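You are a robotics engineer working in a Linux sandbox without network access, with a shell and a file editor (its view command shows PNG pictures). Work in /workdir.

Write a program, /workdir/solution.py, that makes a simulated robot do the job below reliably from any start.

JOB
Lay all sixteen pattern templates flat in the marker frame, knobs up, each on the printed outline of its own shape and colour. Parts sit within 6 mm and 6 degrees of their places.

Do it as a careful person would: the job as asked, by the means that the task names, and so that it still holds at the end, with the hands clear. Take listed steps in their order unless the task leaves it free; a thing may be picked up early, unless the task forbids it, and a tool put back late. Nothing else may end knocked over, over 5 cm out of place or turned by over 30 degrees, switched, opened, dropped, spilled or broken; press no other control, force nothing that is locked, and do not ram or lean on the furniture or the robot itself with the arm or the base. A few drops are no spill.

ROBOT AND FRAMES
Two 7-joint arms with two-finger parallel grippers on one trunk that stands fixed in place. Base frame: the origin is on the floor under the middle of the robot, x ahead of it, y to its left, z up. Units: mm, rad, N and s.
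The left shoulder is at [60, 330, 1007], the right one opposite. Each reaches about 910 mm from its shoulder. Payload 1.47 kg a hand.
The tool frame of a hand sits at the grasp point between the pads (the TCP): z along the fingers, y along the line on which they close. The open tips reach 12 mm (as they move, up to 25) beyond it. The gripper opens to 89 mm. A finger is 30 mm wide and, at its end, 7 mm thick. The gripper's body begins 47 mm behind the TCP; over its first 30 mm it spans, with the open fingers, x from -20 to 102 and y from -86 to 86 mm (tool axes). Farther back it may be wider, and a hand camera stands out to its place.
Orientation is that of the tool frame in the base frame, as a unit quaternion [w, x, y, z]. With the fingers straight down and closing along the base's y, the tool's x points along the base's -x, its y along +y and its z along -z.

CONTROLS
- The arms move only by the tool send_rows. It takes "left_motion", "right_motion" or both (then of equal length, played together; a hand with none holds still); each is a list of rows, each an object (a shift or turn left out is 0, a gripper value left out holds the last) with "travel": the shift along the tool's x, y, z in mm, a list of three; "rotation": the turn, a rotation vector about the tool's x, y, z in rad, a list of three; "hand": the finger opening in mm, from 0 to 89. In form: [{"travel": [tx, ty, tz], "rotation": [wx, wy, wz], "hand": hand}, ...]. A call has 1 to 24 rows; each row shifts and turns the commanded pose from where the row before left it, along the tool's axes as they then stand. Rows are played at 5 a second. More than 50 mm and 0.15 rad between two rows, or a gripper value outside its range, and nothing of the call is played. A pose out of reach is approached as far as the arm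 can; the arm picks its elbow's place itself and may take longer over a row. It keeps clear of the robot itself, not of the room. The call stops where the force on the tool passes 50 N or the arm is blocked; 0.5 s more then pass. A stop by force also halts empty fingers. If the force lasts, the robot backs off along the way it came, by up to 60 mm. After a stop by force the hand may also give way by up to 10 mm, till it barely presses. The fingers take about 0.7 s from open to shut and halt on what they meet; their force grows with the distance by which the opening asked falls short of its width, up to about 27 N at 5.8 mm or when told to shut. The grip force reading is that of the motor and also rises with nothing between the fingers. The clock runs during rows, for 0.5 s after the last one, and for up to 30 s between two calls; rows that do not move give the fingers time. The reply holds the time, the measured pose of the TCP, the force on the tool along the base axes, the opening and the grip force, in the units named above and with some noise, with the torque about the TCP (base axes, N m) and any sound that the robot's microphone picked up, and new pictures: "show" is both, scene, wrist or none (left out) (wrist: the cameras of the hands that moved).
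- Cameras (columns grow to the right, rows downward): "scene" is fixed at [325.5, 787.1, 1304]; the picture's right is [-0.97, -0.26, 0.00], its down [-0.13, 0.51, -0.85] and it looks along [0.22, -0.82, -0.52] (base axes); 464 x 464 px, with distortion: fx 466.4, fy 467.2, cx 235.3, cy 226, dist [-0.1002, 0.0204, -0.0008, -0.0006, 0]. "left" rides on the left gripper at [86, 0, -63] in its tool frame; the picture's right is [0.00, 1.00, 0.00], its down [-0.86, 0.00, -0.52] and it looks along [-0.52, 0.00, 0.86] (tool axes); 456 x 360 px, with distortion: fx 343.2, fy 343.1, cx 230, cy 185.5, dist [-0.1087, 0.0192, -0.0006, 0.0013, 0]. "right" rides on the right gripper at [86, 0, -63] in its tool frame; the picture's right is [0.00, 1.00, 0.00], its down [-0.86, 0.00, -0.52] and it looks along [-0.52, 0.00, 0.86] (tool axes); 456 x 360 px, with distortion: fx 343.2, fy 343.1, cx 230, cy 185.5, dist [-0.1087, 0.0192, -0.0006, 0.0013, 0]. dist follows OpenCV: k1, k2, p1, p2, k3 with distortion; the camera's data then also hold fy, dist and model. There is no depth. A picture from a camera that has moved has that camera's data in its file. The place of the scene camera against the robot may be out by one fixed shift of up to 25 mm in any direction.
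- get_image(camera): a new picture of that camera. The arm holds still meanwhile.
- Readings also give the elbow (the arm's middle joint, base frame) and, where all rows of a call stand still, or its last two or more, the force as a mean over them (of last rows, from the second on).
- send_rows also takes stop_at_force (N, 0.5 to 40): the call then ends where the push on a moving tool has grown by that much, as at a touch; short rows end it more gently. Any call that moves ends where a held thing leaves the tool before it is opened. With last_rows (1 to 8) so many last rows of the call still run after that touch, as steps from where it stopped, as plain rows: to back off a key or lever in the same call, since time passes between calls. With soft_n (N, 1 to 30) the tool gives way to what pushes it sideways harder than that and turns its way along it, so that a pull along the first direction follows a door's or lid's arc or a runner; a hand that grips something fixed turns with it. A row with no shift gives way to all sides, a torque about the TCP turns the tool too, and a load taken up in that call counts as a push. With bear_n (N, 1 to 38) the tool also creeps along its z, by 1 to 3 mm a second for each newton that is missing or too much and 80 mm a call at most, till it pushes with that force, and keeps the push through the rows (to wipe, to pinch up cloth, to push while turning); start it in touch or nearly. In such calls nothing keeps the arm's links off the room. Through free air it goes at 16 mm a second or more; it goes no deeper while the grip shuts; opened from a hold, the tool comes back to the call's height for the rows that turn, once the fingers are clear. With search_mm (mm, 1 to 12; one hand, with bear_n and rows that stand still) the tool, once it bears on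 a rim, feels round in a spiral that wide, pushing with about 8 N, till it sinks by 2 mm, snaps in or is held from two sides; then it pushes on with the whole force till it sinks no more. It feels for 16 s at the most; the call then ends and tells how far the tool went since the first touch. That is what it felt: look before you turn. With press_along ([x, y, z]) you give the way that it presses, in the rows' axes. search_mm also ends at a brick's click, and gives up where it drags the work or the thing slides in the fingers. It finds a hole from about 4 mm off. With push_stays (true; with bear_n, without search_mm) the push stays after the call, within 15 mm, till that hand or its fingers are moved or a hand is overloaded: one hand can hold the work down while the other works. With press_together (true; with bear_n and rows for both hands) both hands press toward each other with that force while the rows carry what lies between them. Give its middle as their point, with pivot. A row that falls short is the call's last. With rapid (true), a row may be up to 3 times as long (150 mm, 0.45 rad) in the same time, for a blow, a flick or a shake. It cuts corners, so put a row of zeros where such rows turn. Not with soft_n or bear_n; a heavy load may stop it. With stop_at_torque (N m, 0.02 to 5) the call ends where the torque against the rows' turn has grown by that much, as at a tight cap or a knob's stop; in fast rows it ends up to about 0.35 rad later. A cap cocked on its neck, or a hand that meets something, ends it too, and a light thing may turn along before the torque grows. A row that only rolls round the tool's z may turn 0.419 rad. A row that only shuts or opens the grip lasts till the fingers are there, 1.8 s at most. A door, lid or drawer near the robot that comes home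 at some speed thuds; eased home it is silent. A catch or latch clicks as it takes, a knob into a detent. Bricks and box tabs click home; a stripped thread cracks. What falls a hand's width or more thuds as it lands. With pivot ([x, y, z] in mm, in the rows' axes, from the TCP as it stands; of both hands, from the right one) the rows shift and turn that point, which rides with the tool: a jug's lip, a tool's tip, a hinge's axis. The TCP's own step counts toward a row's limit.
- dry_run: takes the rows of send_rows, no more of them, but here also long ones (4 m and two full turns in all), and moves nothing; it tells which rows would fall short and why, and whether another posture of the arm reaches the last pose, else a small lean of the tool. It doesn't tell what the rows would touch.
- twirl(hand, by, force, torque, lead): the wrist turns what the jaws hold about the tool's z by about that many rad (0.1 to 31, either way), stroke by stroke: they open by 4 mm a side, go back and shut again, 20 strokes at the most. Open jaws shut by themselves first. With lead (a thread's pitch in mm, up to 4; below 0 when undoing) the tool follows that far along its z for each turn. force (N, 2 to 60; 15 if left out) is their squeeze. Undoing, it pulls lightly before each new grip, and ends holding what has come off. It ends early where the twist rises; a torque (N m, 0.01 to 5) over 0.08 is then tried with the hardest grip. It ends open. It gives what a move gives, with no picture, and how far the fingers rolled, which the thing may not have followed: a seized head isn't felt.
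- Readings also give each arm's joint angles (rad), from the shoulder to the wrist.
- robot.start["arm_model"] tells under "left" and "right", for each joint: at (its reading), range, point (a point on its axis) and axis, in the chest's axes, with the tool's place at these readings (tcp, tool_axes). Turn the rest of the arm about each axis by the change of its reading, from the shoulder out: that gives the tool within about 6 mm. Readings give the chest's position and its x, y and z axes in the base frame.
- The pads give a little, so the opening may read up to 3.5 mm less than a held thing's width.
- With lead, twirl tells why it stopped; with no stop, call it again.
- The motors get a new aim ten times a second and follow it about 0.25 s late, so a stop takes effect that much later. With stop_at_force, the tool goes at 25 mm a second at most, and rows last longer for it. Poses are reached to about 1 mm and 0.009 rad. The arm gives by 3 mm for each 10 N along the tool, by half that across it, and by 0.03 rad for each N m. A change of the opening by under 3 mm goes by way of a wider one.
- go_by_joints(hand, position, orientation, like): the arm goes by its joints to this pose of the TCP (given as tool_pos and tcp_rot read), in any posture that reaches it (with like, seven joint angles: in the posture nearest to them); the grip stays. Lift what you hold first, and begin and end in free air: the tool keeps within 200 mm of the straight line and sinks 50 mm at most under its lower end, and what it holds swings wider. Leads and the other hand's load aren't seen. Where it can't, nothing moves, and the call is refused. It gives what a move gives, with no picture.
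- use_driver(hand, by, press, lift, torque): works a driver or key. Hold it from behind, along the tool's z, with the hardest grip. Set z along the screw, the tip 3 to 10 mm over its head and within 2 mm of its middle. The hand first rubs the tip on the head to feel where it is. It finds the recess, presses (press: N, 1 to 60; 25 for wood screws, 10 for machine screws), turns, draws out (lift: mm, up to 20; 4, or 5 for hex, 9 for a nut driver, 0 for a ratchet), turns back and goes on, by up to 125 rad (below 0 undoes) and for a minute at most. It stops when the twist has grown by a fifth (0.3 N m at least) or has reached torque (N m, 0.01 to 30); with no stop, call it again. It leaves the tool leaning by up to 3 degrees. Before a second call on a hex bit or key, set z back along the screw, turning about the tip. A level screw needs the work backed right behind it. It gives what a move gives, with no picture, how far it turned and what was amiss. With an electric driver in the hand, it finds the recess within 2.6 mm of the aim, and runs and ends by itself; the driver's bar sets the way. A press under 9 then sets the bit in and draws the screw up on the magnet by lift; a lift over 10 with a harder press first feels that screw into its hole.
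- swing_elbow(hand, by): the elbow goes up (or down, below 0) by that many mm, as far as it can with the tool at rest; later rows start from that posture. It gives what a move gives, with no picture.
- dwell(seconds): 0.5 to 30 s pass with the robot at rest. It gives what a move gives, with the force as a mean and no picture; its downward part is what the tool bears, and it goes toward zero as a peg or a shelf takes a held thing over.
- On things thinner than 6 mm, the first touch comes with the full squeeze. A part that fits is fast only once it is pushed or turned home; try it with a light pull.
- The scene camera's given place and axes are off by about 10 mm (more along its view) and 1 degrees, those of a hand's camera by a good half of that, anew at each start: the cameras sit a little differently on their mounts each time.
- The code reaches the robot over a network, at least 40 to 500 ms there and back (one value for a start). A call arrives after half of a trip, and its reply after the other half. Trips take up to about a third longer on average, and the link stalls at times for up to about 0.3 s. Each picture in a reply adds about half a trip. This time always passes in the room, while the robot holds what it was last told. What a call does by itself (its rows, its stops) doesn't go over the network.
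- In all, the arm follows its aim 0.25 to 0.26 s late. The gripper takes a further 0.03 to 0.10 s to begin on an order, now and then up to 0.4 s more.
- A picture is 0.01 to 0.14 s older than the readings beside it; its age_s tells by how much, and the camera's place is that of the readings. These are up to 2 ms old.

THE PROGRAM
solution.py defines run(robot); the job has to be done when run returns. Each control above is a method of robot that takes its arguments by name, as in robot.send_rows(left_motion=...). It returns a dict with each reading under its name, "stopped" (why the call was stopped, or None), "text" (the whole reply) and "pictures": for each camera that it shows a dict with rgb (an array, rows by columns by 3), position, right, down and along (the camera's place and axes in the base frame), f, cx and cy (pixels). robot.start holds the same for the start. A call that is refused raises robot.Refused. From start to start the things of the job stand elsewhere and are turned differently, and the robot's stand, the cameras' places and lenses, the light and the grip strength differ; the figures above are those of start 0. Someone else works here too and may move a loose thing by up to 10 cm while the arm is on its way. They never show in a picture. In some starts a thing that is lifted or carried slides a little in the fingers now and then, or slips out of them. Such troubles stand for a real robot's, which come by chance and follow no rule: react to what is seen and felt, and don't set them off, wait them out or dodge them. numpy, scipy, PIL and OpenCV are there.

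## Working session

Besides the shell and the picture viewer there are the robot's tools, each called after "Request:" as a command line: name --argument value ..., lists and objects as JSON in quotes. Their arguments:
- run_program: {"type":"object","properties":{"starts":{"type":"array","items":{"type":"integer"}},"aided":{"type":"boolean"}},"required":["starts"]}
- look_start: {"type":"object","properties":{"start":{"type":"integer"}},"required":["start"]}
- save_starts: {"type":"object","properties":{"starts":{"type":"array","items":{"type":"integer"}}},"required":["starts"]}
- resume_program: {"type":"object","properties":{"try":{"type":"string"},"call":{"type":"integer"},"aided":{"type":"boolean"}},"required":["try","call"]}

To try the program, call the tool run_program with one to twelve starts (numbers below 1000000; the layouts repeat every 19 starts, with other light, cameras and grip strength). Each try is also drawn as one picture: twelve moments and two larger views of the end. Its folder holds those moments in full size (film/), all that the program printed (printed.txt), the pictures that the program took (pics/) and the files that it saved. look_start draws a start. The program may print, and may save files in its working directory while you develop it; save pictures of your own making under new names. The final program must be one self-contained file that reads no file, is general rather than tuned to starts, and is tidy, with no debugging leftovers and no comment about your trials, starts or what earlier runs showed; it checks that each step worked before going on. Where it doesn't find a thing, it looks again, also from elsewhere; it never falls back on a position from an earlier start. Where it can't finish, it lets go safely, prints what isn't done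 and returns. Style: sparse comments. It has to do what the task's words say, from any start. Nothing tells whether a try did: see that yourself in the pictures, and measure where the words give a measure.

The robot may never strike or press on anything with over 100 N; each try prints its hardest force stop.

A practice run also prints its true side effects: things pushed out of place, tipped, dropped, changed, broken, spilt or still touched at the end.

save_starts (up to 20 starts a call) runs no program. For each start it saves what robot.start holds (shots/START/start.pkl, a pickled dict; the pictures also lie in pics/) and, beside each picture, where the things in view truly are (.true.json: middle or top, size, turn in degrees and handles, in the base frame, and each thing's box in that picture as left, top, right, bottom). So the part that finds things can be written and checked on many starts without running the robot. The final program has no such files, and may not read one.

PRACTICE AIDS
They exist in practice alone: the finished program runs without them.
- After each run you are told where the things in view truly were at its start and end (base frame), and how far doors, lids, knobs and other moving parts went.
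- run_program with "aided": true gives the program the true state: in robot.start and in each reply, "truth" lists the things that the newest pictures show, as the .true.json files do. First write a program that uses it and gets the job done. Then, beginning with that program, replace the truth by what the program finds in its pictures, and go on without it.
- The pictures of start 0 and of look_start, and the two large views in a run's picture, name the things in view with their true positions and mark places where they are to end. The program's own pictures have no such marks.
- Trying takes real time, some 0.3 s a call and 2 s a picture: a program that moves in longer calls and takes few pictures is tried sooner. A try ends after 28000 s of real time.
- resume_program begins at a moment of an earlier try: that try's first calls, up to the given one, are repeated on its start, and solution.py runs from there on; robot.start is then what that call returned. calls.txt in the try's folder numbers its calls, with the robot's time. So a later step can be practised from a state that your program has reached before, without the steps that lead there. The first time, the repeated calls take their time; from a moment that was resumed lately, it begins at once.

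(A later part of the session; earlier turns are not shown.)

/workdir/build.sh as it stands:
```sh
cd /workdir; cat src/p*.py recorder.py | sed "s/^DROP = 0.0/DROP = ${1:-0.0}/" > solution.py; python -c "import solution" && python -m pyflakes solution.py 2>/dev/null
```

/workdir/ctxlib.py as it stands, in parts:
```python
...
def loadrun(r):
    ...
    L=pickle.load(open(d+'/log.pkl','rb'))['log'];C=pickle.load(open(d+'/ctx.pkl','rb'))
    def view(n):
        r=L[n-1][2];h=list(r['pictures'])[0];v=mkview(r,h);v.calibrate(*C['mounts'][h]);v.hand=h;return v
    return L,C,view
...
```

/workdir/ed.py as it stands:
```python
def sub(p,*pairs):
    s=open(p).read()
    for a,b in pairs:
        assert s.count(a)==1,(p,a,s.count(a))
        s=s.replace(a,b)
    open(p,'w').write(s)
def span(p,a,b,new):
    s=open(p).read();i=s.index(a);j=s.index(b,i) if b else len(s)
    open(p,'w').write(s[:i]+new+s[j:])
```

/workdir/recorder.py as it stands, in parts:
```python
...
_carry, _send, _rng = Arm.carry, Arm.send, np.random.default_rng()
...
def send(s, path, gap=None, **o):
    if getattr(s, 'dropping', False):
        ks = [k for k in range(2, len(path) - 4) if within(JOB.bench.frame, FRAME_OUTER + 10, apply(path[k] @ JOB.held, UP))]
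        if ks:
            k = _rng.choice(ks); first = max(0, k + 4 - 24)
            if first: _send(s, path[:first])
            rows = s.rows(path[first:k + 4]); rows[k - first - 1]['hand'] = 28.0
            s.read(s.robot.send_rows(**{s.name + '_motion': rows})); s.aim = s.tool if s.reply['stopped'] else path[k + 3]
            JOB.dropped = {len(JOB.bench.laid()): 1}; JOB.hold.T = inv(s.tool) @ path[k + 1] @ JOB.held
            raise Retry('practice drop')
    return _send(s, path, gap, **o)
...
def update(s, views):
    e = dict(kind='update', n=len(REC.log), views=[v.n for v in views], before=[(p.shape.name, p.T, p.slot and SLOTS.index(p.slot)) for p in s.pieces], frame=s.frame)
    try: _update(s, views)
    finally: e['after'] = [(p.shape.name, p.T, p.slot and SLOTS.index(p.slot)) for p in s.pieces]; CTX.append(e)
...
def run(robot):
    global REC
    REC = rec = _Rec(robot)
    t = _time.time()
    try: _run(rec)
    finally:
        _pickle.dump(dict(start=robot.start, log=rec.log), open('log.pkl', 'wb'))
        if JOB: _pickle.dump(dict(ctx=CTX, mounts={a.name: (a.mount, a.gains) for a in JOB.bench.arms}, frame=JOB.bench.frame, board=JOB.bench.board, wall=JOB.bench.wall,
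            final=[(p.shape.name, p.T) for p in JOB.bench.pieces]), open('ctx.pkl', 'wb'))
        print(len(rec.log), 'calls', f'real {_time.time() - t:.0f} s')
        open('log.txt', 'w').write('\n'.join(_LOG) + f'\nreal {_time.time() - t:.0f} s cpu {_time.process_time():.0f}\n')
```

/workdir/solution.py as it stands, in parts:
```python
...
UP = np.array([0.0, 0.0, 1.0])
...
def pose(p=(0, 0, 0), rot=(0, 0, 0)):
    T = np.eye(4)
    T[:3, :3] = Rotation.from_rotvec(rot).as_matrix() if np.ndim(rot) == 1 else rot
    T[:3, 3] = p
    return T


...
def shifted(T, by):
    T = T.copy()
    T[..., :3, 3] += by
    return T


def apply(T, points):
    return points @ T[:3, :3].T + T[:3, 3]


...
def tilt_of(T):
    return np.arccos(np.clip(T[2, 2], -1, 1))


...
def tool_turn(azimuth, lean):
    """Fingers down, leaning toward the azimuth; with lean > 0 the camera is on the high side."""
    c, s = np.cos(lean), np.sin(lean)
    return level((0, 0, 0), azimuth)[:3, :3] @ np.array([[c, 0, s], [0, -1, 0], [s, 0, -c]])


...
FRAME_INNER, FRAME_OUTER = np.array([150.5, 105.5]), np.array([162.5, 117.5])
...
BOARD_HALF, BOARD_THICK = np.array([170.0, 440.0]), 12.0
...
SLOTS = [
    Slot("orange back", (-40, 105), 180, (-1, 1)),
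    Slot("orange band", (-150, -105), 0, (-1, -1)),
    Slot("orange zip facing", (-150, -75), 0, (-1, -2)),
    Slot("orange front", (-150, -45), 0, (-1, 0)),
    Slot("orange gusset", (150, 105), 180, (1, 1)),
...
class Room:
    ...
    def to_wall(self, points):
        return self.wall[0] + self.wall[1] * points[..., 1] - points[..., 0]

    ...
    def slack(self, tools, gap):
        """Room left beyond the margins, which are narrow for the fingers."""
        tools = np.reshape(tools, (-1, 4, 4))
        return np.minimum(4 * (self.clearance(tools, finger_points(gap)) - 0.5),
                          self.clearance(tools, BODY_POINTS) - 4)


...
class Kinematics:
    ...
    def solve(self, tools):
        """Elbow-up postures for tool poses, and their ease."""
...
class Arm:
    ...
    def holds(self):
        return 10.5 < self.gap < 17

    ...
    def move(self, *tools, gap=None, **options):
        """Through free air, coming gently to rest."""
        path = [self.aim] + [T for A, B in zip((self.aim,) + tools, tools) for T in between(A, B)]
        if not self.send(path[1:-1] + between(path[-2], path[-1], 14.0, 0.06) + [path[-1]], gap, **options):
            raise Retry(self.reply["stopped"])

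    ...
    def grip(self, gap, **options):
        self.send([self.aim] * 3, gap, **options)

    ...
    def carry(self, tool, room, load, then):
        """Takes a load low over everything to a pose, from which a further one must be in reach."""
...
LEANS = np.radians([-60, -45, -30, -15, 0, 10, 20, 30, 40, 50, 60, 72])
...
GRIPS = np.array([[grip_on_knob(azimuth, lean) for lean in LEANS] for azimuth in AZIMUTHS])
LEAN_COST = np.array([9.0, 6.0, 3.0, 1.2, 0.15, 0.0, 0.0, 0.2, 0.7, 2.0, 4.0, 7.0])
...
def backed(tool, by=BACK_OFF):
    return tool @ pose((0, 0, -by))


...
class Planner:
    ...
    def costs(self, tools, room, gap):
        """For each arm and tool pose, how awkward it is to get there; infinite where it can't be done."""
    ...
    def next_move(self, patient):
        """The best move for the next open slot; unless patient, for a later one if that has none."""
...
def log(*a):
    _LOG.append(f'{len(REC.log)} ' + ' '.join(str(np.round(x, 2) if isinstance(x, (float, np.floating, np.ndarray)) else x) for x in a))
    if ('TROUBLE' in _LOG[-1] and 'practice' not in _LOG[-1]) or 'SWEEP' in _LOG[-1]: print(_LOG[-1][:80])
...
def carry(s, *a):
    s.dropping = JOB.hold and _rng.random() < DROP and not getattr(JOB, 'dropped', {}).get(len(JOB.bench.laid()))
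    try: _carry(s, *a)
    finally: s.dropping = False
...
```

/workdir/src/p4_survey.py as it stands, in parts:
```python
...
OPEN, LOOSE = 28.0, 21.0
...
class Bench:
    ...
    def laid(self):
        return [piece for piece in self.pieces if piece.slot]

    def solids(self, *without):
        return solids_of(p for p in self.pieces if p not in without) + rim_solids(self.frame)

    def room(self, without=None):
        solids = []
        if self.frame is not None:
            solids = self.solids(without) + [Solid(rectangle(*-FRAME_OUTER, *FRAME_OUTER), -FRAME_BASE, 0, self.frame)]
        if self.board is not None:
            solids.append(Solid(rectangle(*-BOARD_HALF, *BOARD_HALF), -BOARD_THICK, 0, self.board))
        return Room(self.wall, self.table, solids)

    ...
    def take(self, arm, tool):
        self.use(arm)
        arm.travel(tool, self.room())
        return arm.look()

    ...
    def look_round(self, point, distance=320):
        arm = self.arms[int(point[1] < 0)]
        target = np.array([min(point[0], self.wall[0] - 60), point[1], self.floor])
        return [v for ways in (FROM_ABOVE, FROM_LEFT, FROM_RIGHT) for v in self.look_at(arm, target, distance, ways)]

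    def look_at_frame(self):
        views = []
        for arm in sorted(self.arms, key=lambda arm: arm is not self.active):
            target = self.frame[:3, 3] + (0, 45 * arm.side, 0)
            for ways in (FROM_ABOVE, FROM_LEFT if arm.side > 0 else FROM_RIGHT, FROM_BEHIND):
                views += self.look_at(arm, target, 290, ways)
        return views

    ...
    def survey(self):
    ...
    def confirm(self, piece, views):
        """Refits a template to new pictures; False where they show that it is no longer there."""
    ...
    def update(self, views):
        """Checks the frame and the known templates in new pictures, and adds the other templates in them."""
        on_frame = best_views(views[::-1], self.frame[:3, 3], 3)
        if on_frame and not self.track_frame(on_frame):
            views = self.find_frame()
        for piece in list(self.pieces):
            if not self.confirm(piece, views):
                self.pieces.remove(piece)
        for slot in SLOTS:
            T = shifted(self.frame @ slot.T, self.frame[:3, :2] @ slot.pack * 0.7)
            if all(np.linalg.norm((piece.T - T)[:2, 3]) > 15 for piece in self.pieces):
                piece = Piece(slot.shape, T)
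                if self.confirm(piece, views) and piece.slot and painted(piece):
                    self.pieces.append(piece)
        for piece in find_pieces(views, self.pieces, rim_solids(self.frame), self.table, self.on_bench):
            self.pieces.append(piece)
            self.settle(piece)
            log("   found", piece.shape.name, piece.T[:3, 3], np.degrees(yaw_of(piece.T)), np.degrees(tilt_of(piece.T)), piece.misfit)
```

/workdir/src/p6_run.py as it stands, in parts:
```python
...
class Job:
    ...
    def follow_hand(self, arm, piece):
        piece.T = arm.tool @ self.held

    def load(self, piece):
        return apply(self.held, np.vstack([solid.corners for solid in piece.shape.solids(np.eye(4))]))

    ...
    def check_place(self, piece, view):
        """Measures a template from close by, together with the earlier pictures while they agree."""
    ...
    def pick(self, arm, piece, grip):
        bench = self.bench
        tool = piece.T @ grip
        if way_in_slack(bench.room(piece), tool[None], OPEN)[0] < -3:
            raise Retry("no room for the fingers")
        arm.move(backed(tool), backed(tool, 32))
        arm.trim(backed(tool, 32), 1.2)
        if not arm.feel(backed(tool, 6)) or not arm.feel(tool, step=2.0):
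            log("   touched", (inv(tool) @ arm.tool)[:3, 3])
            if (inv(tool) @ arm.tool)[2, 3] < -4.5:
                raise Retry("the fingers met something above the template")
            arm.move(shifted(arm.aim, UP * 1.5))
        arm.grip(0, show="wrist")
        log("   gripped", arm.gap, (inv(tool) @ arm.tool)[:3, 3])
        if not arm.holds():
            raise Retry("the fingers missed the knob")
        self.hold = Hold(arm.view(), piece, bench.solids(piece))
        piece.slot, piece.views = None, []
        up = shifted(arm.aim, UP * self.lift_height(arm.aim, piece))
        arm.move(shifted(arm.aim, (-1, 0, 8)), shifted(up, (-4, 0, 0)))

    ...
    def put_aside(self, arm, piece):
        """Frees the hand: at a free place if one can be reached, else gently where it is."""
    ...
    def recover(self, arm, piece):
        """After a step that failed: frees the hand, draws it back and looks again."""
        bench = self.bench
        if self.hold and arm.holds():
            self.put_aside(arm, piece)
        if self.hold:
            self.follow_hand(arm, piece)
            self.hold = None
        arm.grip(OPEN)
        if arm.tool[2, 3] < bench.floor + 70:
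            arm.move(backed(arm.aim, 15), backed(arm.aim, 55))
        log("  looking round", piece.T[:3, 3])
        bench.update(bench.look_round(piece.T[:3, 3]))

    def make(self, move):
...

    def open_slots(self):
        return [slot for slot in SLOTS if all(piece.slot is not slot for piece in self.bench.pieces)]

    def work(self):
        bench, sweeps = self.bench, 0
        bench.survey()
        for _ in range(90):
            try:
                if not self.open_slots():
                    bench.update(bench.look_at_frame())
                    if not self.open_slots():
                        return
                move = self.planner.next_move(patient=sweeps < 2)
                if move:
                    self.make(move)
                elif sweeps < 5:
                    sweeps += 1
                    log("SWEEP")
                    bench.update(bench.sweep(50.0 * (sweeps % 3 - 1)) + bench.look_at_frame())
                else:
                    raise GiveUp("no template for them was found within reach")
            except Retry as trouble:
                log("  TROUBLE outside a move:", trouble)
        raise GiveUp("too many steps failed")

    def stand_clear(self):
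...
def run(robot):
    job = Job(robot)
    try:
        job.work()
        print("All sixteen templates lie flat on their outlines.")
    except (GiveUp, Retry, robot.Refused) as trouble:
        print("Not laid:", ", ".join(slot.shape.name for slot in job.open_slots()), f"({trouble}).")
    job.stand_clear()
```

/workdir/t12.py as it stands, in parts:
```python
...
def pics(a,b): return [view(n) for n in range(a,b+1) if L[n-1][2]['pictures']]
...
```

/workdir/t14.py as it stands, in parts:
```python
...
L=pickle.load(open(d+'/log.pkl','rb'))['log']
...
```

```bash
cd /workdir && cat > /tmp/e.py <<'EOF'
from ed import *
sub('recorder.py',
("        _pickle.dump(dict(start=robot.start, log=rec.log), open('log.pkl', 'wb'))\n",
"""        pics = {}
        for i, (k, kw, r) in enumerate(rec.log):
            for h, p in r['pictures'].items(): pics[i, h] = cv2.imencode('.png', p['rgb'])[1]; p['rgb'] = None
        keys = list(pics)
        for j in range(0, len(keys), 80): _pickle.dump({k: pics[k] for k in keys[j:j + 80]}, open(f'pix{j // 80}.pkl', 'wb'))
        _pickle.dump(dict(start=robot.start, log=rec.log), open('log.pkl', 'wb'))
"""),
("            if first: _send(s, path[:first])\n", "            if first and not _send(s, path[:first]): return False\n"))
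sub('ctxlib.py',
("    def view(n):\n        r=L[n-1][2];h=list(r['pictures'])[0];",
"""    X={}
    for f in glob.glob(d+'/pix*.pkl'): X.update(pickle.load(open(f,'rb')))
    def view(n):
        r=L[n-1][2];h=list(r['pictures'])[0]
        if X: r=dict(r,pictures={h:dict(r['pictures'][h],rgb=cv2.imdecode(X[n-1,h],1))})
        """))
EOF
PYTHONPATH=. python /tmp/e.py; cat ctxlib.py | head -14; cat pv2.py pv3.py lg.py drops.py st.py t14.py; sh build.sh; (python t3.py 0 1 2 3 4 5 6 7 8 9 > t3a.txt 2>&1 &) ; python t3.py 10 11 12 13 14 15 16 17 18 > t3b.txt 2>&1; sleep 45; grep -hv unknown t3a.txt t3b.txt
```

```text
from dev import *
def loadrun(r):
    d=glob.glob(f'runs/{r}' + '*' * ('start' not in r))[0]
    L=pickle.load(open(d+'/log.pkl','rb'))['log'];C=pickle.load(open(d+'/ctx.pkl','rb'))
    X={}
    for f in glob.glob(d+'/pix*.pkl'): X.update(pickle.load(open(f,'rb')))
    def view(n):
        r=L[n-1][2];h=list(r['pictures'])[0]
        if X: r=dict(r,pictures={h:dict(r['pictures'][h],rgb=cv2.imdecode(X[n-1,h],1))})
        v=mkview(r,h);v.calibrate(*C['mounts'][h]);v.hand=h;return v
    return L,C,view
def osolids(e,rim=True): return [s for n,T in e['others'] for s in SHAPES[n].solids(T)]+(rim_solids(e['frame']) if rim else [])
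def overlay(v,shape,T,marks=(),half=60,k=4,centre=None):
    c=v.project(apply(T,UP*10)) if centre is None else centre
# usage: pv2.py RUN n n n ... -> v/a.png (raw pictures of these calls)
from dev import *
d=glob.glob(f'runs/{sys.argv[1]}' + '*' * ('start' not in sys.argv[1]))[0]
L=pickle.load(open(d+'/log.pkl','rb'))['log']
ims=[]
for n in map(int,sys.argv[2:]):
    im=list(L[n-1][2]['pictures'].values())[0]['rgb'].copy()
    cv2.putText(im,str(n),(5,18),0,0.6,(255,255,0),2);ims.append(im)
while len(ims)%3 and len(ims)>3: ims.append(ims[0]*0)
cv2.imwrite('v/a.png',np.vstack([np.hstack(ims[i:i+3]) for i in range(0,len(ims),3)])[...,::-1])
# usage: pv3.py RUN:n ... -> v/a.png : the pictures of the first update after call n
from ctxlib import *
rows=[]
for a in sys.argv[1:]:
    r,n=a.split(':');L,C,view=loadrun(r)
    e=[e for e in C['ctx'] if e['kind']=='update' and e['n']>int(n)][0]
    ims=[list(L[k-1][2]['pictures'].values())[0]['rgb'].copy() for k in e['views'][:3]]
    for im,k in zip(ims,e['views']): cv2.putText(im,f'{r[4:]}:{k}',(5,18),0,0.6,(255,255,0),2)
    rows.append(np.hstack(ims+[ims[0]*0]*(3-len(ims))))
cv2.imwrite('v/a.png',np.vstack(rows)[...,::-1])
# condensed log: one line per move, details only where something is off
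import sys,glob,re
import numpy as np
def nums(s): return [float(x) for x in re.findall(r'-?\d+\.?\d*(?:e-?\d+)?',s)]
for d in sorted(glob.glob(f'runs/{sys.argv[1]}' + '*' * ('start' not in sys.argv[1]))):
    L=open(d+'/log.txt').read().split('\n');print('==',d,[l for l in L if l.startswith('real')])
    blocks=[[]]
    for l in L:
        if re.match(r'\d+ (orange|teal) ',l): blocks.append([])
        blocks[-1].append(l)
    for l in blocks[0]:
        if 'calib' in l or 'no view' in l or 'REFUSED' in l: print(l[:150])
    print('found',sum('found' in l for l in blocks[0]))
    for b in blocks[1:]:
        odd=[];g=[l for l in b if ' grip ' in l]
        for l in b[1:]:
            n=nums(l)
            if any(k in l for k in('TROUBLE','blocked','touched','STOPPED','REFUSED','SWEEP','unknown','found','not conf','no view','putting','set down')): odd.append(l)
            elif ' hold ' in l and (n[1]<0.55*n[2] or max(map(abs,n[3:6]))>1.5 or abs(n[8])>1.5): odd.append(l)
            elif ' down ' in l and not -1.5<n[3]<1.5: odd.append(l)
            elif ' lies ' in l and (n[1]<0.65*n[2] or max(map(abs,n[3:5]))>1.6 or abs(n[6])>1.5): odd.append(l)
            elif ' place ' in l and (n[3]<0.8 or max(map(abs,n[4:7]))>1.5): odd.append(l)
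            elif ' frame ' in l and (n[1]<0.7*n[2] or max(map(abs,n[3:5]))>1.2): odd.append(l)
            elif ' berths ' in l and n[3]<0.9: odd.append(l)
            elif ' laid ' in l and (n[3]>0.6 or n[4]>1.8 or n[5]<0.7*n[6]): odd.append(l)
        for i,l in enumerate(b):
            if ' grip ' in l and nums(l)[1]<0.66*nums(l)[2]: odd+=[l,max(b[i+1:i+4],key=lambda l:nums(l)[1]/max(nums(l)[2],1))]
        if odd or 'slot [' in b[0] or nums(b[0])[-1]>2:
            print(b[0][:110])
            for l in sorted(odd,key=lambda l:nums(l)[0]): print('    ',re.sub(r' +',' ',l)[:130])
from ctxlib import *
for d in sorted(glob.glob(f'runs/{sys.argv[1]}*')):
    L=open(d+'/log.txt').read().split('\n');print('==',d)
    for i,l in enumerate(L):
        if re.match(r'\d+ (orange|teal) ',l): cur=l
        if 'practice drop' in l or 'left the' in l and 'TROUBLE' in l:
            out=[]
            for m in L[i+1:]:
                if re.match(r'\d+ (orange|teal) ',m) or 'SWEEP' in m: break
                if any(k in m for k in('found','not conf')): out.append(re.sub(' +',' ',m))
            print(l.split()[0],' '.join(cur.split()[1:3]),'->',' | '.join(out)[:230])
import sys,glob,re
import numpy as np
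np.set_printoptions(suppress=True,precision=2,linewidth=170)
def nums(s): return [float(x) for x in re.findall(r'-?\d+\.?\d*(?:e-?\d+)?',s)]
for r in sys.argv[1:]:
    L=sum((open(d+'/log.txt').read().split('\n') for d in sorted(glob.glob(f'runs/{r}*'))),[])
    g=lambda k:np.array([nums(l) for l in L if f' {k} ' in l and 'set down' not in l])
    a=g('lies');print(r,'lies',len(a),'xy',np.percentile(np.hypot(a[:,3],a[:,4]),[50,90,98,100]),'yaw',np.percentile(abs(a[:,6]),[50,90,98,100]))
    print(' entry gap',np.percentile([nums(l)[3] for l in L if ' berths ' in l],[0,2,10,50]),'down z',np.percentile(g('down')[:,3],[0,2,50,98,100]),'packs',len(g('packed')))
    print(' blocked z',sorted(round(nums(l)[3],1) for l in L if ' blocked' in l))
from dev import *
import glob
d=glob.glob(f'runs/{sys.argv[1]}' + '*' * ('start' not in sys.argv[1]))[0]
L=pickle.load(open(d+'/log.pkl','rb'))['log']
for i in range(int(sys.argv[2]),int(sys.argv[3])+1):
    k,kw,r=L[i-1]
    h='left' if 'left_motion' in kw or kw.get('hand')=='left' else 'right'
    if k=='dry_run' or 'refused' in r: print(i,k,r.get('refused') or r['text'][:200]);continue
    R=quatR(r[h+'_tcp_rot']);rows=kw.get(h+'_motion',[])
    tr=R@sum((np.array(x['travel']) for x in rows),np.zeros(3))
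    print(i,k[:4],h[0],'t',r['t'],len(rows),'by',tr,np.array(r[h+'_tool_pos']),'gap',r[h+'_finger_gap'],r[h+'_wrist_force'],kw.get('stop_at_force',''),(r['stopped'] or '')[:60])
0 board 62770 [12.34 -1.42] -1.0 wall [ 34.37 845.     0.  ] n 16 8.5 28.2
    teal gusset [616.37 391.19 748.02] yaw 56.7 tilt 15.1 mis 0.91 0.99 | ('teal gusset', 56.0, 16, 737.0)
1 board 63749 [11.71 -0.5 ] -1.0 wall [ 33.58 744.5    0.  ] n 16 7.2 19.6
2 board 62238 [11.78 -0.23] 0.0 wall [ 32.44 845.     0.  ] n 16 5.5 24.8
3 board 66884 [10.65 -1.01] 1.5 wall [ 32.34 744.5    0.  ] n 16 7.5 20.4
4 board 61609 [-90.55   8.5 ] -0.5 wall [ 26.45 744.5    0.  ] n 16 6.5 13.4
5 board 62800 [-45.55  29.62] 1.0 wall [ 33.41 845.     0.  ] n 16 7.0 20.0
    orange zip facing [ 448.62 -462.23  751.32] yaw 72.4 tilt 25.8 mis 0.7 0.99 | ('orange zip facing', -106.0, 22, 740.0)
6 board 50362 [-54.05  -5.68] -0.5 wall [ 32.88 744.5    0.  ] n 15 6.6 19.0
    teal gusset [ 443.37 -503.12  743.88] yaw -155.5 tilt 0.9 mis 0.85 1.0 | ('teal gusset', -156.0, 0, 740.0)
    orange band [355.63 226.62 752.07] yaw -43.4 tilt 4.7 mis 1.16 0.94 | ('orange band', 137.0, 0, 752.0)
7 board 61013 [-41.54   5.92] -1.0 wall [ 30.09 843.5    0.  ] n 16 6.6 17.9
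8 board 71418 [10.57  0.66] -1.5 wall [ 32.93 894.5    0.  ] n 16 8.8 15.6
    teal gusset [ 853.76 -407.45  749.74] yaw -20.4 tilt 27.9 mis 1.4 0.96 | ('teal gusset', -23.0, 30, 734.0)
9 board 65676 [12.65  1.47] 0.5 wall [ 31.14 744.5    0.  ] n 16 2.8 6.9
    teal zip facing [340.34 263.99 748.62] yaw 102.7 tilt 2.1 mis 0.7 1.0 | ('teal zip facing', 103.0, 0, 752.0)
10 board 58898 [10.93 -1.12] 1.0 wall [ 31.08 794.     0.  ] n 16 5.8 18.3
11 board 64600 [11.99 -1.93] -1.0 wall [ 32.01 744.5    0.  ] n 16 6.3 21.0
    teal band [707.73  12.87 748.23] yaw 130.2 tilt 13.4 mis 0.86 1.0 | ('teal band', -51.0, 14, 738.0)
12 board 68348 [12.13 -0.72] -0.5 wall [ 33.74 744.5    0.  ] n 16 7.1 16.5
13 board 64968 [11.27  0.8 ] -0.5 wall [ 34.51 744.5    0.  ] n 16 7.2 26.3
14 board 74259 [11.   -1.12] -0.5 wall [ 32.04 845.     0.  ] n 16 6.3 19.2
15 board 63550 [11.49 -1.65] -1.0 wall [ 27.12 794.     0.  ] n 16 7.1 20.2
16 board 62501 [12.64 -0.04] -3.0 wall [ 30.76 744.5    0.  ] n 15 5.6 14.6
    teal gusset [ 353.6  -353.36  742.34] yaw -127.7 tilt 1.1 mis 1.04 1.0 | ('teal gusset', -128.0, 0, 752.0)
17 board 70412 [11.85  0.82] 0.0 wall [ 29.43 744.5    0.  ] n 16 6.9 25.1
18 board 61708 [  8.77 -47.07] 0.0 wall [ 28.8 894.5   0. ] n 16 8.7 19.7
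    orange zip facing [ 596.09 -593.99  741.98] yaw 3.6 tilt 4.5 mis 1.12 0.95 | ('orange zip facing', 4.0, 0, 740.0)
```

```bash
cd /workdir && cat > /tmp/e.py <<'EOF'
from ed import *
sub('src/p4_survey.py',
("""        for piece in list(self.pieces):
            if not self.confirm(piece, views):
                self.pieces.remove(piece)
        for slot in SLOTS:
""", """        gone = [piece for piece in self.pieces if not self.confirm(piece, views)]
        self.pieces = [piece for piece in self.pieces if piece not in gone]
        for slot in self.open_slots():
"""),
("""np.degrees(tilt_of(piece.T)), piece.misfit)
""", """np.degrees(tilt_of(piece.T)), piece.misfit)
        # A laid template may only have been hidden by one that fell on it.
        self.pieces += [piece for piece in gone if piece.slot in self.open_slots() and self.confirm(piece, views)]
"""),
("""    def solids(self, *without):
""", """    def open_slots(self):
        return [slot for slot in SLOTS if all(piece.slot is not slot for piece in self.pieces)]

    def solids(self, *without):
"""))
sub('src/p6_run.py',
("""    def open_slots(self):
        return [slot for slot in SLOTS if all(piece.slot is not slot for piece in self.bench.pieces)]

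""", ""),
("""                if not self.open_slots():
                    bench.update(bench.look_at_frame())
                    if not self.open_slots():
""", """                if not bench.open_slots():
                    bench.update(bench.look_at_frame())
                    if not bench.open_slots():
"""),
("job.open_slots()", "job.bench.open_slots()"),
("""        bench = self.bench
        if self.hold and arm.holds():
            self.put_aside(arm, piece)
""", """        bench, troubled = self.bench, (arm.tool @ self.held if self.hold else piece.T)[:3, 3]
        if self.hold and arm.holds():
            self.put_aside(arm, piece)
"""),
("""        bench.update(bench.look_round(piece.T[:3, 3]))
""", """        views = bench.look_round(piece.T[:3, 3])
        if np.linalg.norm(piece.T[:2, 3] - troubled[:2]) > 70:
            views += bench.look_round(troubled)
        bench.update(views)
"""))
EOF
PYTHONPATH=. python /tmp/e.py
cat > flipdata.py <<'EOF'

def _run(robot):
    job = Job(robot); b = job.bench
    b.survey()
    rng = np.random.default_rng()
    for _ in range(rng.choice([1, 2, 4, 6])):
        m = job.planner.next_move(True)
        if m: job.make(m)
    used = []
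    for piece in sorted([p for p in b.pieces if not p.slot], key=lambda p: p.shape.area)[:11]:
        if piece not in b.pieces or piece.slot: continue
        taking = job.planner.costs(piece.T @ GRIPS, b.room(piece), OPEN) + LEAN_COST
        if not np.isfinite(taking.min()): continue
        a, az, le = np.unravel_index(taking.argmin(), taking.shape); arm = b.arms[a]; grip = GRIPS[az, le]
        try:
            job.check_place(piece, b.take(arm, backed(piece.T @ grip)))
            job.pick(arm, piece, grip)
            best = None
            for k in range(300):
                inframe = k < 150 and len(used) < 4
                p = apply(b.frame, np.r_[rng.uniform(-1, 1, 2) * (FRAME_INNER - 20), 0]) if inframe else apply(b.board, np.r_[rng.uniform(-1, 1, 2) * (BOARD_HALF - 60), 0])
                if inframe and not used and b.laid(): p = rng.choice(b.laid()).T[:3, 3] + np.r_[rng.uniform(-25, 25, 2), 0]
                if any(np.linalg.norm((p - u)[:2]) < 115 for u in used) or b.room().to_wall(p) < 90: continue
                if any(np.linalg.norm((p - o.T[:3, 3])[:2]) < 70 for o in b.pieces if not o.slot and o is not piece): continue
                tool = pose((*p[:2], b.floor + 95), tool_turn(rng.uniform(-1.5, 1.5), np.radians(88)))
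                tool = shifted(tool, (*(p - (tool @ job.held)[:3, 3])[:2], 0))
                if arm.kinematics.solve(tool)[1][0] > 0 and b.room(piece).slack(tool, OPEN)[0] > 10 and tool[1, 3] * arm.side > -200:
                    best = tool; break
            if best is None:
                job.put_aside(arm, piece); continue
            arm.carry(best, b.room(piece), job.load(piece), best)
            arm.grip(50); arm.move(shifted(backed(arm.aim, 30), UP * 60)); arm.grip(OPEN)
            used.append(p); job.follow_hand(arm, piece); job.hold = None
            log('FLIP', piece.shape.name, piece.T[:3, 3])
            b.pieces.remove(piece)
            b.update(b.look_round(piece.T[:3, 3]))
            b.pieces = [o for o in b.pieces if tilt_of(o.T) < 0.8]
        except Retry as trouble:
            log('  TROUBLE', trouble)
            job.recover(arm, piece)
    job.stand_clear()
EOF
sh build.sh; cat flipdata.py >> solution.py; python -c "import solution"
```

```text
(no output)
```

Request:
run_program --starts '[0,1,2,3,4,5,7,8]'

```text
start 0: the simulator could not run this start; take another

start 1: the simulator could not run this start; take another

start 2: the simulator could not run this start; take another

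start 3: the simulator could not run this start; take another

start 4: the simulator could not run this start; take another

start 5: the simulator could not run this start; take another

start 7: the simulator could not run this start; take another

start 8: the simulator could not run this start; take another
```

Request:
run_program --starts '[19]'

```text
start 19: the program ran to its end; ended at 769 s after 389 calls; force stops 0; side effects: none; picture: runs/015_start19/film.png
truly, at the start (base frame, mm): marker frame middle [604.0, -65.0, 758.0], turned -91.0 degrees; orange back template middle [728.0, 298.0, 763.0], turned -1.0 degrees; orange front template middle [646.0, -453.0, 763.0], turned 86.0 degrees; orange zip facing template middle [505.0, -495.0, 763.0], turned 176.0 degrees; orange band template middle [436.0, 36.0, 759.0], turned -85.0 degrees; teal zip facing template middle [468.0, 333.0, 763.0], turned -173.0 degrees; teal back template middle [759.0, -493.0, 763.0], turned -179.0 degrees; teal front template middle [812.0, 2.0, 757.0], turned -93.0 degrees; teal flap template middle [651.0, -304.0, 763.0], turned -91.0 degrees; teal band template middle [489.0, 208.0, 763.0], turned -21.0 degrees; orange gusset template middle [631.0, 163.0, 763.0], turned -94.0 degrees; orange gusset template middle [550.0, -352.0, 763.0], turned 13.0 degrees; orange flap template middle [494.0, -553.0, 751.0], turned 0.0 degrees; teal gusset template middle [795.0, -411.0, 760.0], turned 66.0 degrees; teal gusset template middle [616.0, 397.0, 758.0], turned 56.0 degrees; orange tab template middle [783.0, 206.0, 763.0], turned 28.0 degrees
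truly, at the end (base frame, mm): marker frame middle [604.0, -65.0, 758.0], turned -91.0 degrees; orange front template middle [646.0, -453.0, 763.0], turned 86.0 degrees; orange zip facing template middle [544.0, 32.0, 771.0], turned 89.0 degrees; orange band template middle [515.0, 33.0, 771.0], turned 89.0 degrees; teal zip facing template middle [534.0, 56.0, 788.0], turned 51.0 degrees; teal back template middle [759.0, -493.0, 763.0], turned -179.0 degrees; teal front template middle [549.0, 163.0, 763.0], turned -79.0 degrees; teal flap template middle [580.0, -280.0, 763.0], turned 142.0 degrees; teal band template middle [676.0, -164.0, 771.0], turned 58.0 degrees; orange gusset template middle [725.0, 306.0, 763.0], turned 36.0 degrees; orange gusset template middle [637.0, -376.0, 767.0], turned 5.0 degrees; orange flap template middle [798.0, 211.0, 762.0], turned -162.0 degrees; teal gusset template middle [718.0, -268.0, 763.0], turned -36.0 degrees; teal gusset template middle [594.0, 337.0, 763.0], turned 72.0 degrees; orange tab template middle [577.0, -85.0, 771.0], turned 110.0 degrees
116   TROUBLE: the fingers missed the knob
389 calls real 722 s
```

```bash
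cd /workdir; ls runs | tail -12; ls runs/014* 2>/dev/null | head -20
```

```text
012_start3
012_start4
012_start6
012_start7
012_start9
013_start12
013_start13
013_start14
013_start15
013_start16
013_start17
015_start19
```

```bash
cd /workdir; ls -la runs/015_start19 | head -20; grep -E "FLIP|found|unknown|TROUBLE" runs/015_start19/log.txt | tail -n +17 | cut -c1-130; sed -n '/^11[0-9] /p' runs/015_start19/log.txt | cut -c1-150
```

```text
total 24560
drwxr-xr-x  4 agent agent     4096 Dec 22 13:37 .
drwxr-xr-x 47 agent agent     4096 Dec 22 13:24 ..
-rw-r--r--  1 agent agent     8681 Jan  1  1970 calls.txt
-rw-r--r--  1 agent agent    41612 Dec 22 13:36 ctx.pkl
drwxr-xr-x  2 agent agent     4096 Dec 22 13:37 film
-rw-r--r--  1 agent agent  1042037 Jan  1  1970 film.png
-rw-r--r--  1 agent agent  2546089 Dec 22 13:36 log.pkl
-rw-r--r--  1 agent agent     9279 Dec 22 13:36 log.txt
drwxr-xr-x  2 agent agent    12288 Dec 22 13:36 pics
-rw-r--r--  1 agent agent 16635749 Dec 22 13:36 pix0.pkl
-rw-r--r--  1 agent agent  4718793 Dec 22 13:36 pix1.pkl
-rw-r--r--  1 agent agent       64 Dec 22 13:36 printed.txt
-rw-r--r--  1 agent agent    94690 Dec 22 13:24 solution.py
68    found orange flap [ 494.15 -552.34  740.09] -179.93 0.0 0.79
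68    found orange gusset [ 546.26 -355.74  752.09] 12.53 0.0 0.8
68    found orange front [ 645.22 -452.8   752.09] -94.06 0.0 0.84
68    found orange band [441.08  35.57 748.5 ] -84.39 29.12 0.77
68    found orange tab [ 430.38 -142.71  745.96] 98.0 22.46 0.87
68    found orange tab [782.03 207.14 752.09] -151.6 0.0 0.61
68    found orange zip facing [ 505.48 -495.1   752.09] 176.08 0.0 0.63
68    found teal front [809.33   2.06 745.8 ] 86.74 15.71 0.66
68    found teal back [ 758.52 -493.93  752.09] 0.99 0.0 0.47
68    found teal gusset [616.   390.52 748.04] 56.87 14.49 0.82
68    found teal flap [ 652.09 -303.76  752.09] 88.89 0.0 0.69
68    found teal band [488.74 208.33 752.09] 158.87 0.0 0.59
68    found teal gusset [ 793.37 -414.63  748.6 ] 65.45 12.79 0.74
68    found teal zip facing [467.94 332.85 752.1 ] 6.86 0.0 0.64
116   TROUBLE: the fingers missed the knob
125    unknown [ 606.58 -446.51  760.09] orange 4.89 orange zip facing 0
125    unknown [ 610.93 -450.08  748.09] orange 5.94 orange zip facing 0
125    found orange zip facing [ 541.86 -440.53  752.09] -5.09 0.0 0.73
161 FLIP orange tab [677.25  79.93 911.96]
167    found orange tab [692.21  53.86 765.34] -136.62 0.38 0.53
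181 FLIP orange tab [551.4  -93.23 907.25]
188    found orange tab [575.17 -85.72 760.09] -70.03 0.0 0.82
203 FLIP teal band [ 672.72 -105.6   913.57]
210    found teal band [ 675.58 -164.59  760.09] 57.93 0.0 1.37
226 FLIP teal zip facing [518.24  70.3  913.46]
232    found teal zip facing [531.74  53.13 777.03] 50.45 15.88 1.09
246 FLIP teal gusset [572.6  285.   913.25]
252    found teal gusset [595.21 333.39 752.09] 71.84 0.0 0.49
268 FLIP teal gusset [ 705.28 -243.    895.64]
277    unknown [ 675.65 -277.57  760.09] teal 5.12 teal zip facing 0
277    unknown [ 677.54 -283.57  766.09] teal 5.21 teal zip facing 1
277    found teal gusset [ 714.45 -268.8   752.09] -35.56 0.0 0.49
292 FLIP teal flap [ 524.57 -236.49  911.83]
301    unknown [ 561.54 -319.38  760.09] orange 99 None 0
301    unknown [ 571.49 -341.47  766.09] orange 99 None 0
301    found teal flap [ 579.14 -281.31  752.09] -38.3 0.0 0.6
316 FLIP orange flap [675.53 183.24 914.09]
323    unknown [556.37  52.29 796.09] orange 99 None 1
323    unknown [556.37  52.29 796.09] teal 5.56 teal band 1
323    found orange flap [795.5  209.14 750.66] 17.26 12.48 0.61
337 FLIP teal front [522.62 157.11 893.13]
344    found teal front [549.94 162.86 752.09] 101.23 0.0 0.48
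359 FLIP orange gusset [699.23 284.86 914.08]
368    unknown [584.54 140.57 766.09] teal 99 None 1
368    unknown [584.45 140.02 766.09] teal 99 None 1
368    found orange gusset [722.25 300.38 752.09] 35.46 0.0 0.6
382 FLIP orange gusset [ 611.68 -394.1   912.82]
388    unknown [ 668.27 -393.91  760.09] orange 99 None 0
388    unknown [ 669.28 -396.58  760.09] orange 99 None 0
388    unknown [ 611.29 -430.76  766.09] orange 99 None 1
388    unknown [ 593.44 -260.78  790.09] teal 99 None 1
388    unknown [ 612.36 -431.58  766.09] orange 99 None 0
388    found orange gusset [ 632.19 -380.73  755.26] 4.82 4.62 0.73
112    place 423 423 0.99 [-0.26 -0.04 -0.23] 0.77
116    gripped 0.0 [ 0.03  0.17 -0.53]
116   TROUBLE: the fingers missed the knob
118   looking round [ 505.22 -495.2   752.09]
```

View /workdir/runs/015_start19/film.png

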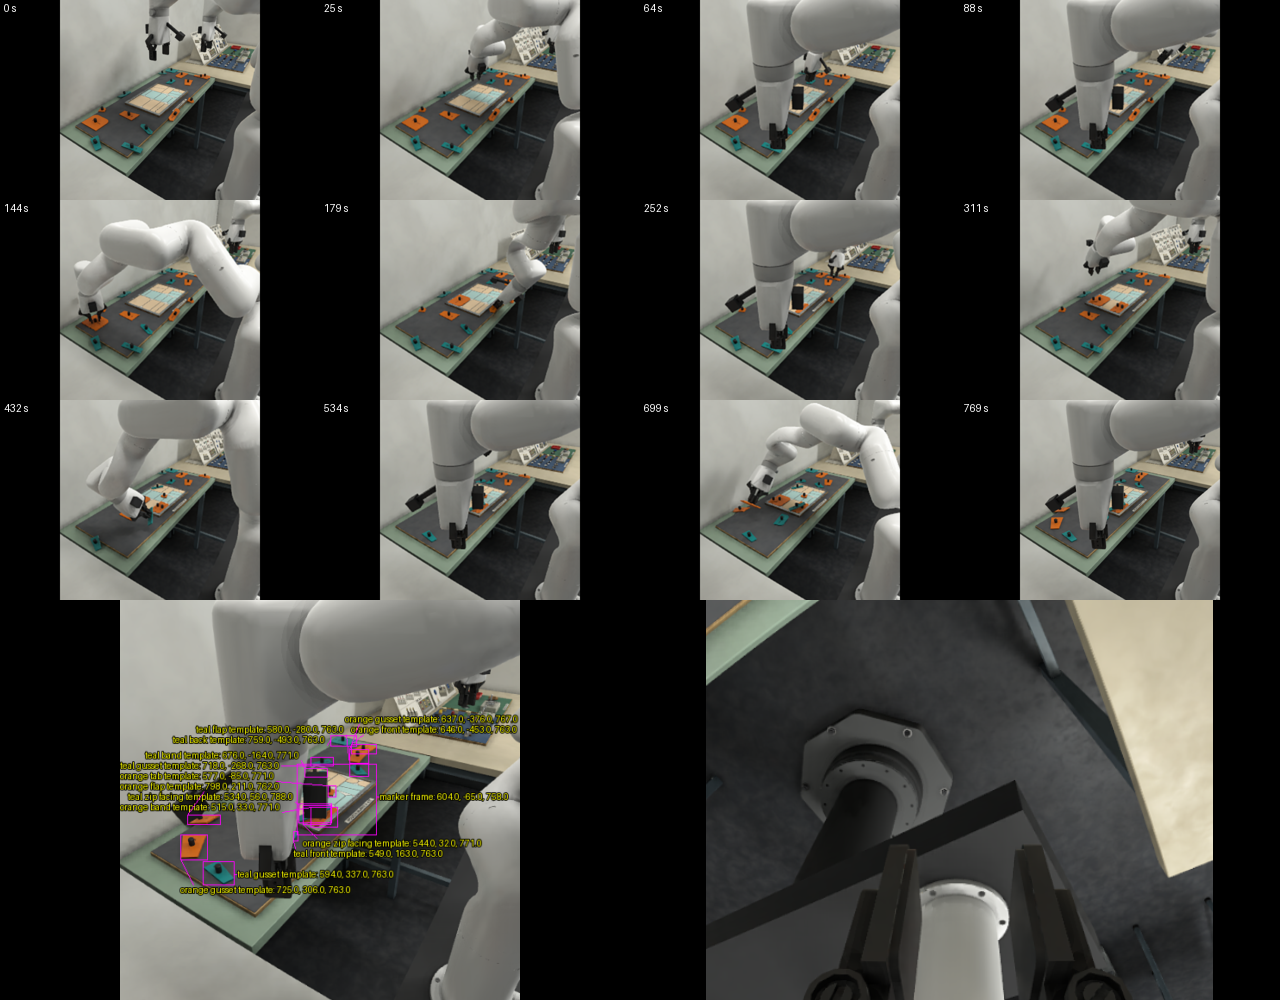

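```bash
cd /workdir && cat > /tmp/e.py <<'EOF'
from ed import *
sub('flipdata.py',
("+ LEAN_COST\n", "+ np.where(LEANS < -0.7, 2 * (LEANS > -0.9), np.inf)\n"),
("""                tool = pose((*p[:2], b.floor + 95), tool_turn(rng.uniform(-1.5, 1.5), np.radians(88)))
""", """                tool = pose((*p[:2], b.floor + 55 + k % 4 * 8), tool_turn(rng.uniform(-1.5, 1.5), np.radians(70)))
"""),
("[:11]", "[:10]"))
EOF
PYTHONPATH=. python /tmp/e.py; sh build.sh; cat flipdata.py >> solution.py; python -c "import solution"
```

```text
(no output)
```

Request:
run_program --starts '[1,2,3,4]'

```text
start 1: the program ran to its end; ended at 689 s after 319 calls; force stops 0; side effects: template s zip on the floor; picture: runs/016_start1/film.png
truly, at the start (base frame, mm): marker frame middle [504.0, -22.0, 758.0], turned -91.0 degrees; orange back template middle [682.0, 364.0, 763.0], turned 51.0 degrees; orange front template middle [634.0, -269.0, 763.0], turned -91.0 degrees; orange zip facing template middle [362.0, -497.0, 751.0], turned -34.0 degrees; orange band template middle [435.0, 185.0, 763.0], turned -1.0 degrees; teal zip facing template middle [335.0, 217.0, 751.0], turned -93.0 degrees; teal back template middle [652.0, -445.0, 763.0], turned -151.0 degrees; teal front template middle [700.0, 230.0, 761.0], turned -114.0 degrees; teal flap template middle [552.0, -260.0, 763.0], turned -91.0 degrees; teal band template middle [582.0, 219.0, 763.0], turned -91.0 degrees; orange gusset template middle [496.0, 261.0, 763.0], turned -91.0 degrees; orange gusset template middle [474.0, -256.0, 763.0], turned -1.0 degrees; orange flap template middle [507.0, -513.0, 751.0], turned 93.0 degrees; teal gusset template middle [711.0, -174.0,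 751.0], turned 8.0 degrees; teal gusset template middle [569.0, 367.0, 763.0], turned 5.0 degrees; orange tab template middle [498.0, 460.0, 751.0], turned 92.0 degrees
truly, at the end (base frame, mm): marker frame middle [504.0, -21.0, 758.0], turned -91.0 degrees; orange back template middle [567.0, 73.0, 771.0], turned -91.0 degrees; orange front template middle [491.0, 75.0, 771.0], turned 89.0 degrees; orange zip facing template middle [444.0, 76.0, 771.0], turned -91.0 degrees; orange band template middle [415.0, 76.0, 771.0], turned -91.0 degrees; teal back template middle [652.0, -445.0, 763.0], turned -151.0 degrees; teal front template middle [456.0, 258.0, 777.0], turned -179.0 degrees; teal flap template middle [632.0, -269.0, 764.0], turned 43.0 degrees; teal band template middle [525.0, -153.0, 771.0], turned -2.0 degrees; orange gusset template middle [496.0, 261.0, 763.0], turned -91.0 degrees; orange gusset template middle [474.0, -256.0, 763.0], turned -1.0 degrees; orange flap template middle [592.0, 160.0, 772.0], turned -103.0 degrees; teal gusset template middle [711.0, -174.0, 751.0], turned 8.0 degrees; teal gusset template middle [580.0, 260.0, 765.0], turned -110.0 degrees; orange tab template middle [486.0, -33.0, 770.0], turned -1.0 degrees; orange tab template middle [491.0, 166.0, 763.0], turned -97.0 degrees
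319 calls real 683 s

start 2: the program ran to its end; ended at 704 s after 375 calls; force stops 0; side effects: none; picture: runs/016_start2/film.png
truly, at the start (base frame, mm): marker frame middle [614.0, -154.0, 758.0], turned -90.0 degrees; orange back template middle [757.0, 271.0, 763.0], turned 88.0 degrees; orange front template middle [811.0, -125.0, 760.0], turned 76.0 degrees; orange zip facing template middle [522.0, -497.0, 763.0], turned -26.0 degrees; orange band template middle [485.0, 53.0, 763.0], turned 163.0 degrees; teal zip facing template middle [461.0, 300.0, 760.0], turned 132.0 degrees; teal back template middle [755.0, -434.0, 763.0], turned -180.0 degrees; teal front template middle [807.0, 101.0, 760.0], turned -95.0 degrees; teal flap template middle [787.0, -579.0, 763.0], turned -109.0 degrees; teal band template middle [701.0, 77.0, 763.0], turned 2.0 degrees; orange gusset template middle [600.0, 128.0, 763.0], turned -90.0 degrees; orange gusset template middle [589.0, -389.0, 763.0], turned 0.0 degrees; orange flap template middle [676.0, -571.0, 763.0], turned -161.0 degrees; teal gusset template middle [812.0, -326.0, 760.0], turned 104.0 degrees; teal gusset template middle [623.0, 271.0, 763.0], turned -32.0 degrees; orange tab template middle [556.0, 224.0, 763.0], turned -90.0 degrees
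truly, at the end (base frame, mm): marker frame middle [614.0, -154.0, 758.0], turned -90.0 degrees; orange back template middle [675.0, -57.0, 771.0], turned -90.0 degrees; orange front template middle [583.0, -182.0, 771.0], turned 180.0 degrees; orange zip facing template middle [552.0, -58.0, 771.0], turned -90.0 degrees; orange band template middle [523.0, -58.0, 771.0], turned 90.0 degrees; teal zip facing template middle [736.0, 107.0, 762.0], turned -145.0 degrees; teal back template middle [755.0, -434.0, 763.0], turned -180.0 degrees; teal front template middle [805.0, 100.0, 761.0], turned -95.0 degrees; teal flap template middle [689.0, -465.0, 764.0], turned 10.0 degrees; teal band template middle [648.0, -161.0, 770.0], turned -3.0 degrees; orange gusset template middle [600.0, 128.0, 763.0], turned -90.0 degrees; orange gusset template middle [624.0, -316.0, 776.0], turned -174.0 degrees; orange flap template middle [597.0, 247.0, 763.0], turned 6.0 degrees; teal gusset template middle [509.0, -470.0, 765.0], turned -160.0 degrees; teal gusset template middle [601.0, 31.0, 763.0], turned -115.0 degrees; orange tab template middle [499.0, -97.0, 776.0], turned -75.0 degrees
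375 calls real 726 s

start 3: the program ran to its end; ended at 568 s after 304 calls; force stops 0; side effects: none; picture: runs/016_start3/film.png
truly, at the start (base frame, mm): marker frame middle [511.0, -5.0, 758.0], turned -89.0 degrees; orange back template middle [675.0, 321.0, 763.0], turned 110.0 degrees; orange front template middle [699.0, -87.0, 763.0], turned -117.0 degrees; orange zip facing template middle [441.0, -466.0, 760.0], turned 118.0 degrees; orange band template middle [432.0, 461.0, 759.0], turned 85.0 degrees; teal zip facing template middle [519.0, 475.0, 758.0], turned -80.0 degrees; teal back template middle [644.0, -377.0, 763.0], turned -89.0 degrees; teal front template middle [705.0, 182.0, 759.0], turned 85.0 degrees; teal flap template middle [569.0, -242.0, 763.0], turned -89.0 degrees; teal band template middle [580.0, 304.0, 763.0], turned -75.0 degrees; orange gusset template middle [390.0, 277.0, 763.0], turned 67.0 degrees; orange gusset template middle [491.0, -240.0, 763.0], turned 1.0 degrees; orange flap template middle [558.0, -414.0, 763.0], turned -81.0 degrees; teal gusset template middle [395.0, -232.0, 763.0], turned -177.0 degrees; teal gusset template middle [367.0, 400.0, 763.0], turned 20.0 degrees; orange tab template middle [598.0, 469.0, 751.0], turned 148.0 degrees
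truly, at the end (base frame, mm): marker frame middle [511.0, -5.0, 758.0], turned -89.0 degrees; orange back template middle [663.0, 302.0, 763.0], turned 123.0 degrees; orange front template middle [699.0, -87.0, 763.0], turned -117.0 degrees; orange zip facing template middle [432.0, -45.0, 771.0], turned -50.0 degrees; orange band template middle [659.0, -219.0, 763.0], turned -177.0 degrees; teal zip facing template middle [480.0, -202.0, 773.0], turned -55.0 degrees; teal back template middle [644.0, -377.0, 763.0], turned -89.0 degrees; teal front template middle [705.0, 182.0, 759.0], turned 85.0 degrees; teal flap template middle [510.0, -302.0, 764.0], turned 33.0 degrees; teal band template middle [564.0, 143.0, 771.0], turned 138.0 degrees; orange gusset template middle [390.0, 277.0, 763.0], turned 67.0 degrees; orange gusset template middle [491.0, -240.0, 763.0], turned 1.0 degrees; orange flap template middle [513.0, -382.0, 763.0], turned -58.0 degrees; teal gusset template middle [395.0, -232.0, 763.0], turned -177.0 degrees; teal gusset template middle [506.0, 324.0, 763.0], turned 36.0 degrees; orange tab template middle [491.0, 44.0, 771.0], turned -2.0 degrees
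78   TROUBLE: stopped in row 10 (left hand): the held thing left the tool; the c
214   TROUBLE the arm fell short
304 calls real 590 s

start 4: the program ran to its end; ended at 838 s after 424 calls; force stops 0; side effects: none; picture: runs/016_start4/film.png
truly, at the start (base frame, mm): marker frame middle [615.0, -32.0, 758.0], turned -93.0 degrees; orange back template middle [632.0, 340.0, 763.0], turned 0.0 degrees; orange front template middle [644.0, -271.0, 763.0], turned -90.0 degrees; orange zip facing template middle [359.0, -122.0, 763.0], turned -61.0 degrees; orange band template middle [423.0, 145.0, 763.0], turned 177.0 degrees; teal zip facing template middle [399.0, 449.0, 758.0], turned -94.0 degrees; teal back template middle [613.0, -423.0, 763.0], turned -4.0 degrees; teal front template middle [488.0, 251.0, 763.0], turned -17.0 degrees; teal flap template middle [493.0, -362.0, 763.0], turned 38.0 degrees; teal band template middle [664.0, 201.0, 763.0], turned 128.0 degrees; orange gusset template middle [410.0, 19.0, 763.0], turned 158.0 degrees; orange gusset template middle [484.0, -259.0, 763.0], turned 0.0 degrees; orange flap template middle [486.0, -514.0, 751.0], turned 134.0 degrees; teal gusset template middle [723.0, -410.0, 751.0], turned -20.0 degrees; teal gusset template middle [570.0, 451.0, 751.0], turned 80.0 degrees; orange tab template middle [387.0, 305.0, 763.0], turned 70.0 degrees
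truly, at the end (base frame, mm): marker frame middle [615.0, -32.0, 758.0], turned -93.0 degrees; orange back template middle [681.0, 60.0, 771.0], turned -93.0 degrees; orange front template middle [605.0, 64.0, 771.0], turned 87.0 degrees; orange zip facing template middle [558.0, 67.0, 771.0], turned 87.0 degrees; orange band template middle [529.0, 69.0, 771.0], turned -93.0 degrees; teal zip facing template middle [431.0, -165.0, 763.0], turned -72.0 degrees; teal back template middle [613.0, -423.0, 763.0], turned -4.0 degrees; teal front template middle [577.0, 285.0, 763.0], turned 30.0 degrees; teal flap template middle [413.0, -400.0, 763.0], turned 21.0 degrees; teal band template middle [670.0, -9.0, 774.0], turned -11.0 degrees; orange gusset template middle [669.0, -157.0, 771.0], turned 87.0 degrees; orange gusset template middle [473.0, 327.0, 763.0], turned -149.0 degrees; orange flap template middle [613.0, 180.0, 763.0], turned -58.0 degrees; teal gusset template middle [596.0, -300.0, 760.0], turned -59.0 degrees; teal gusset template middle [451.0, 222.0, 763.0], turned -29.0 degrees; orange tab template middle [543.0, -132.0, 772.0], turned 29.0 degrees
150   TROUBLE: stopped in row 21 (right hand): the held thing left the tool; the
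424 calls real 854 s
```

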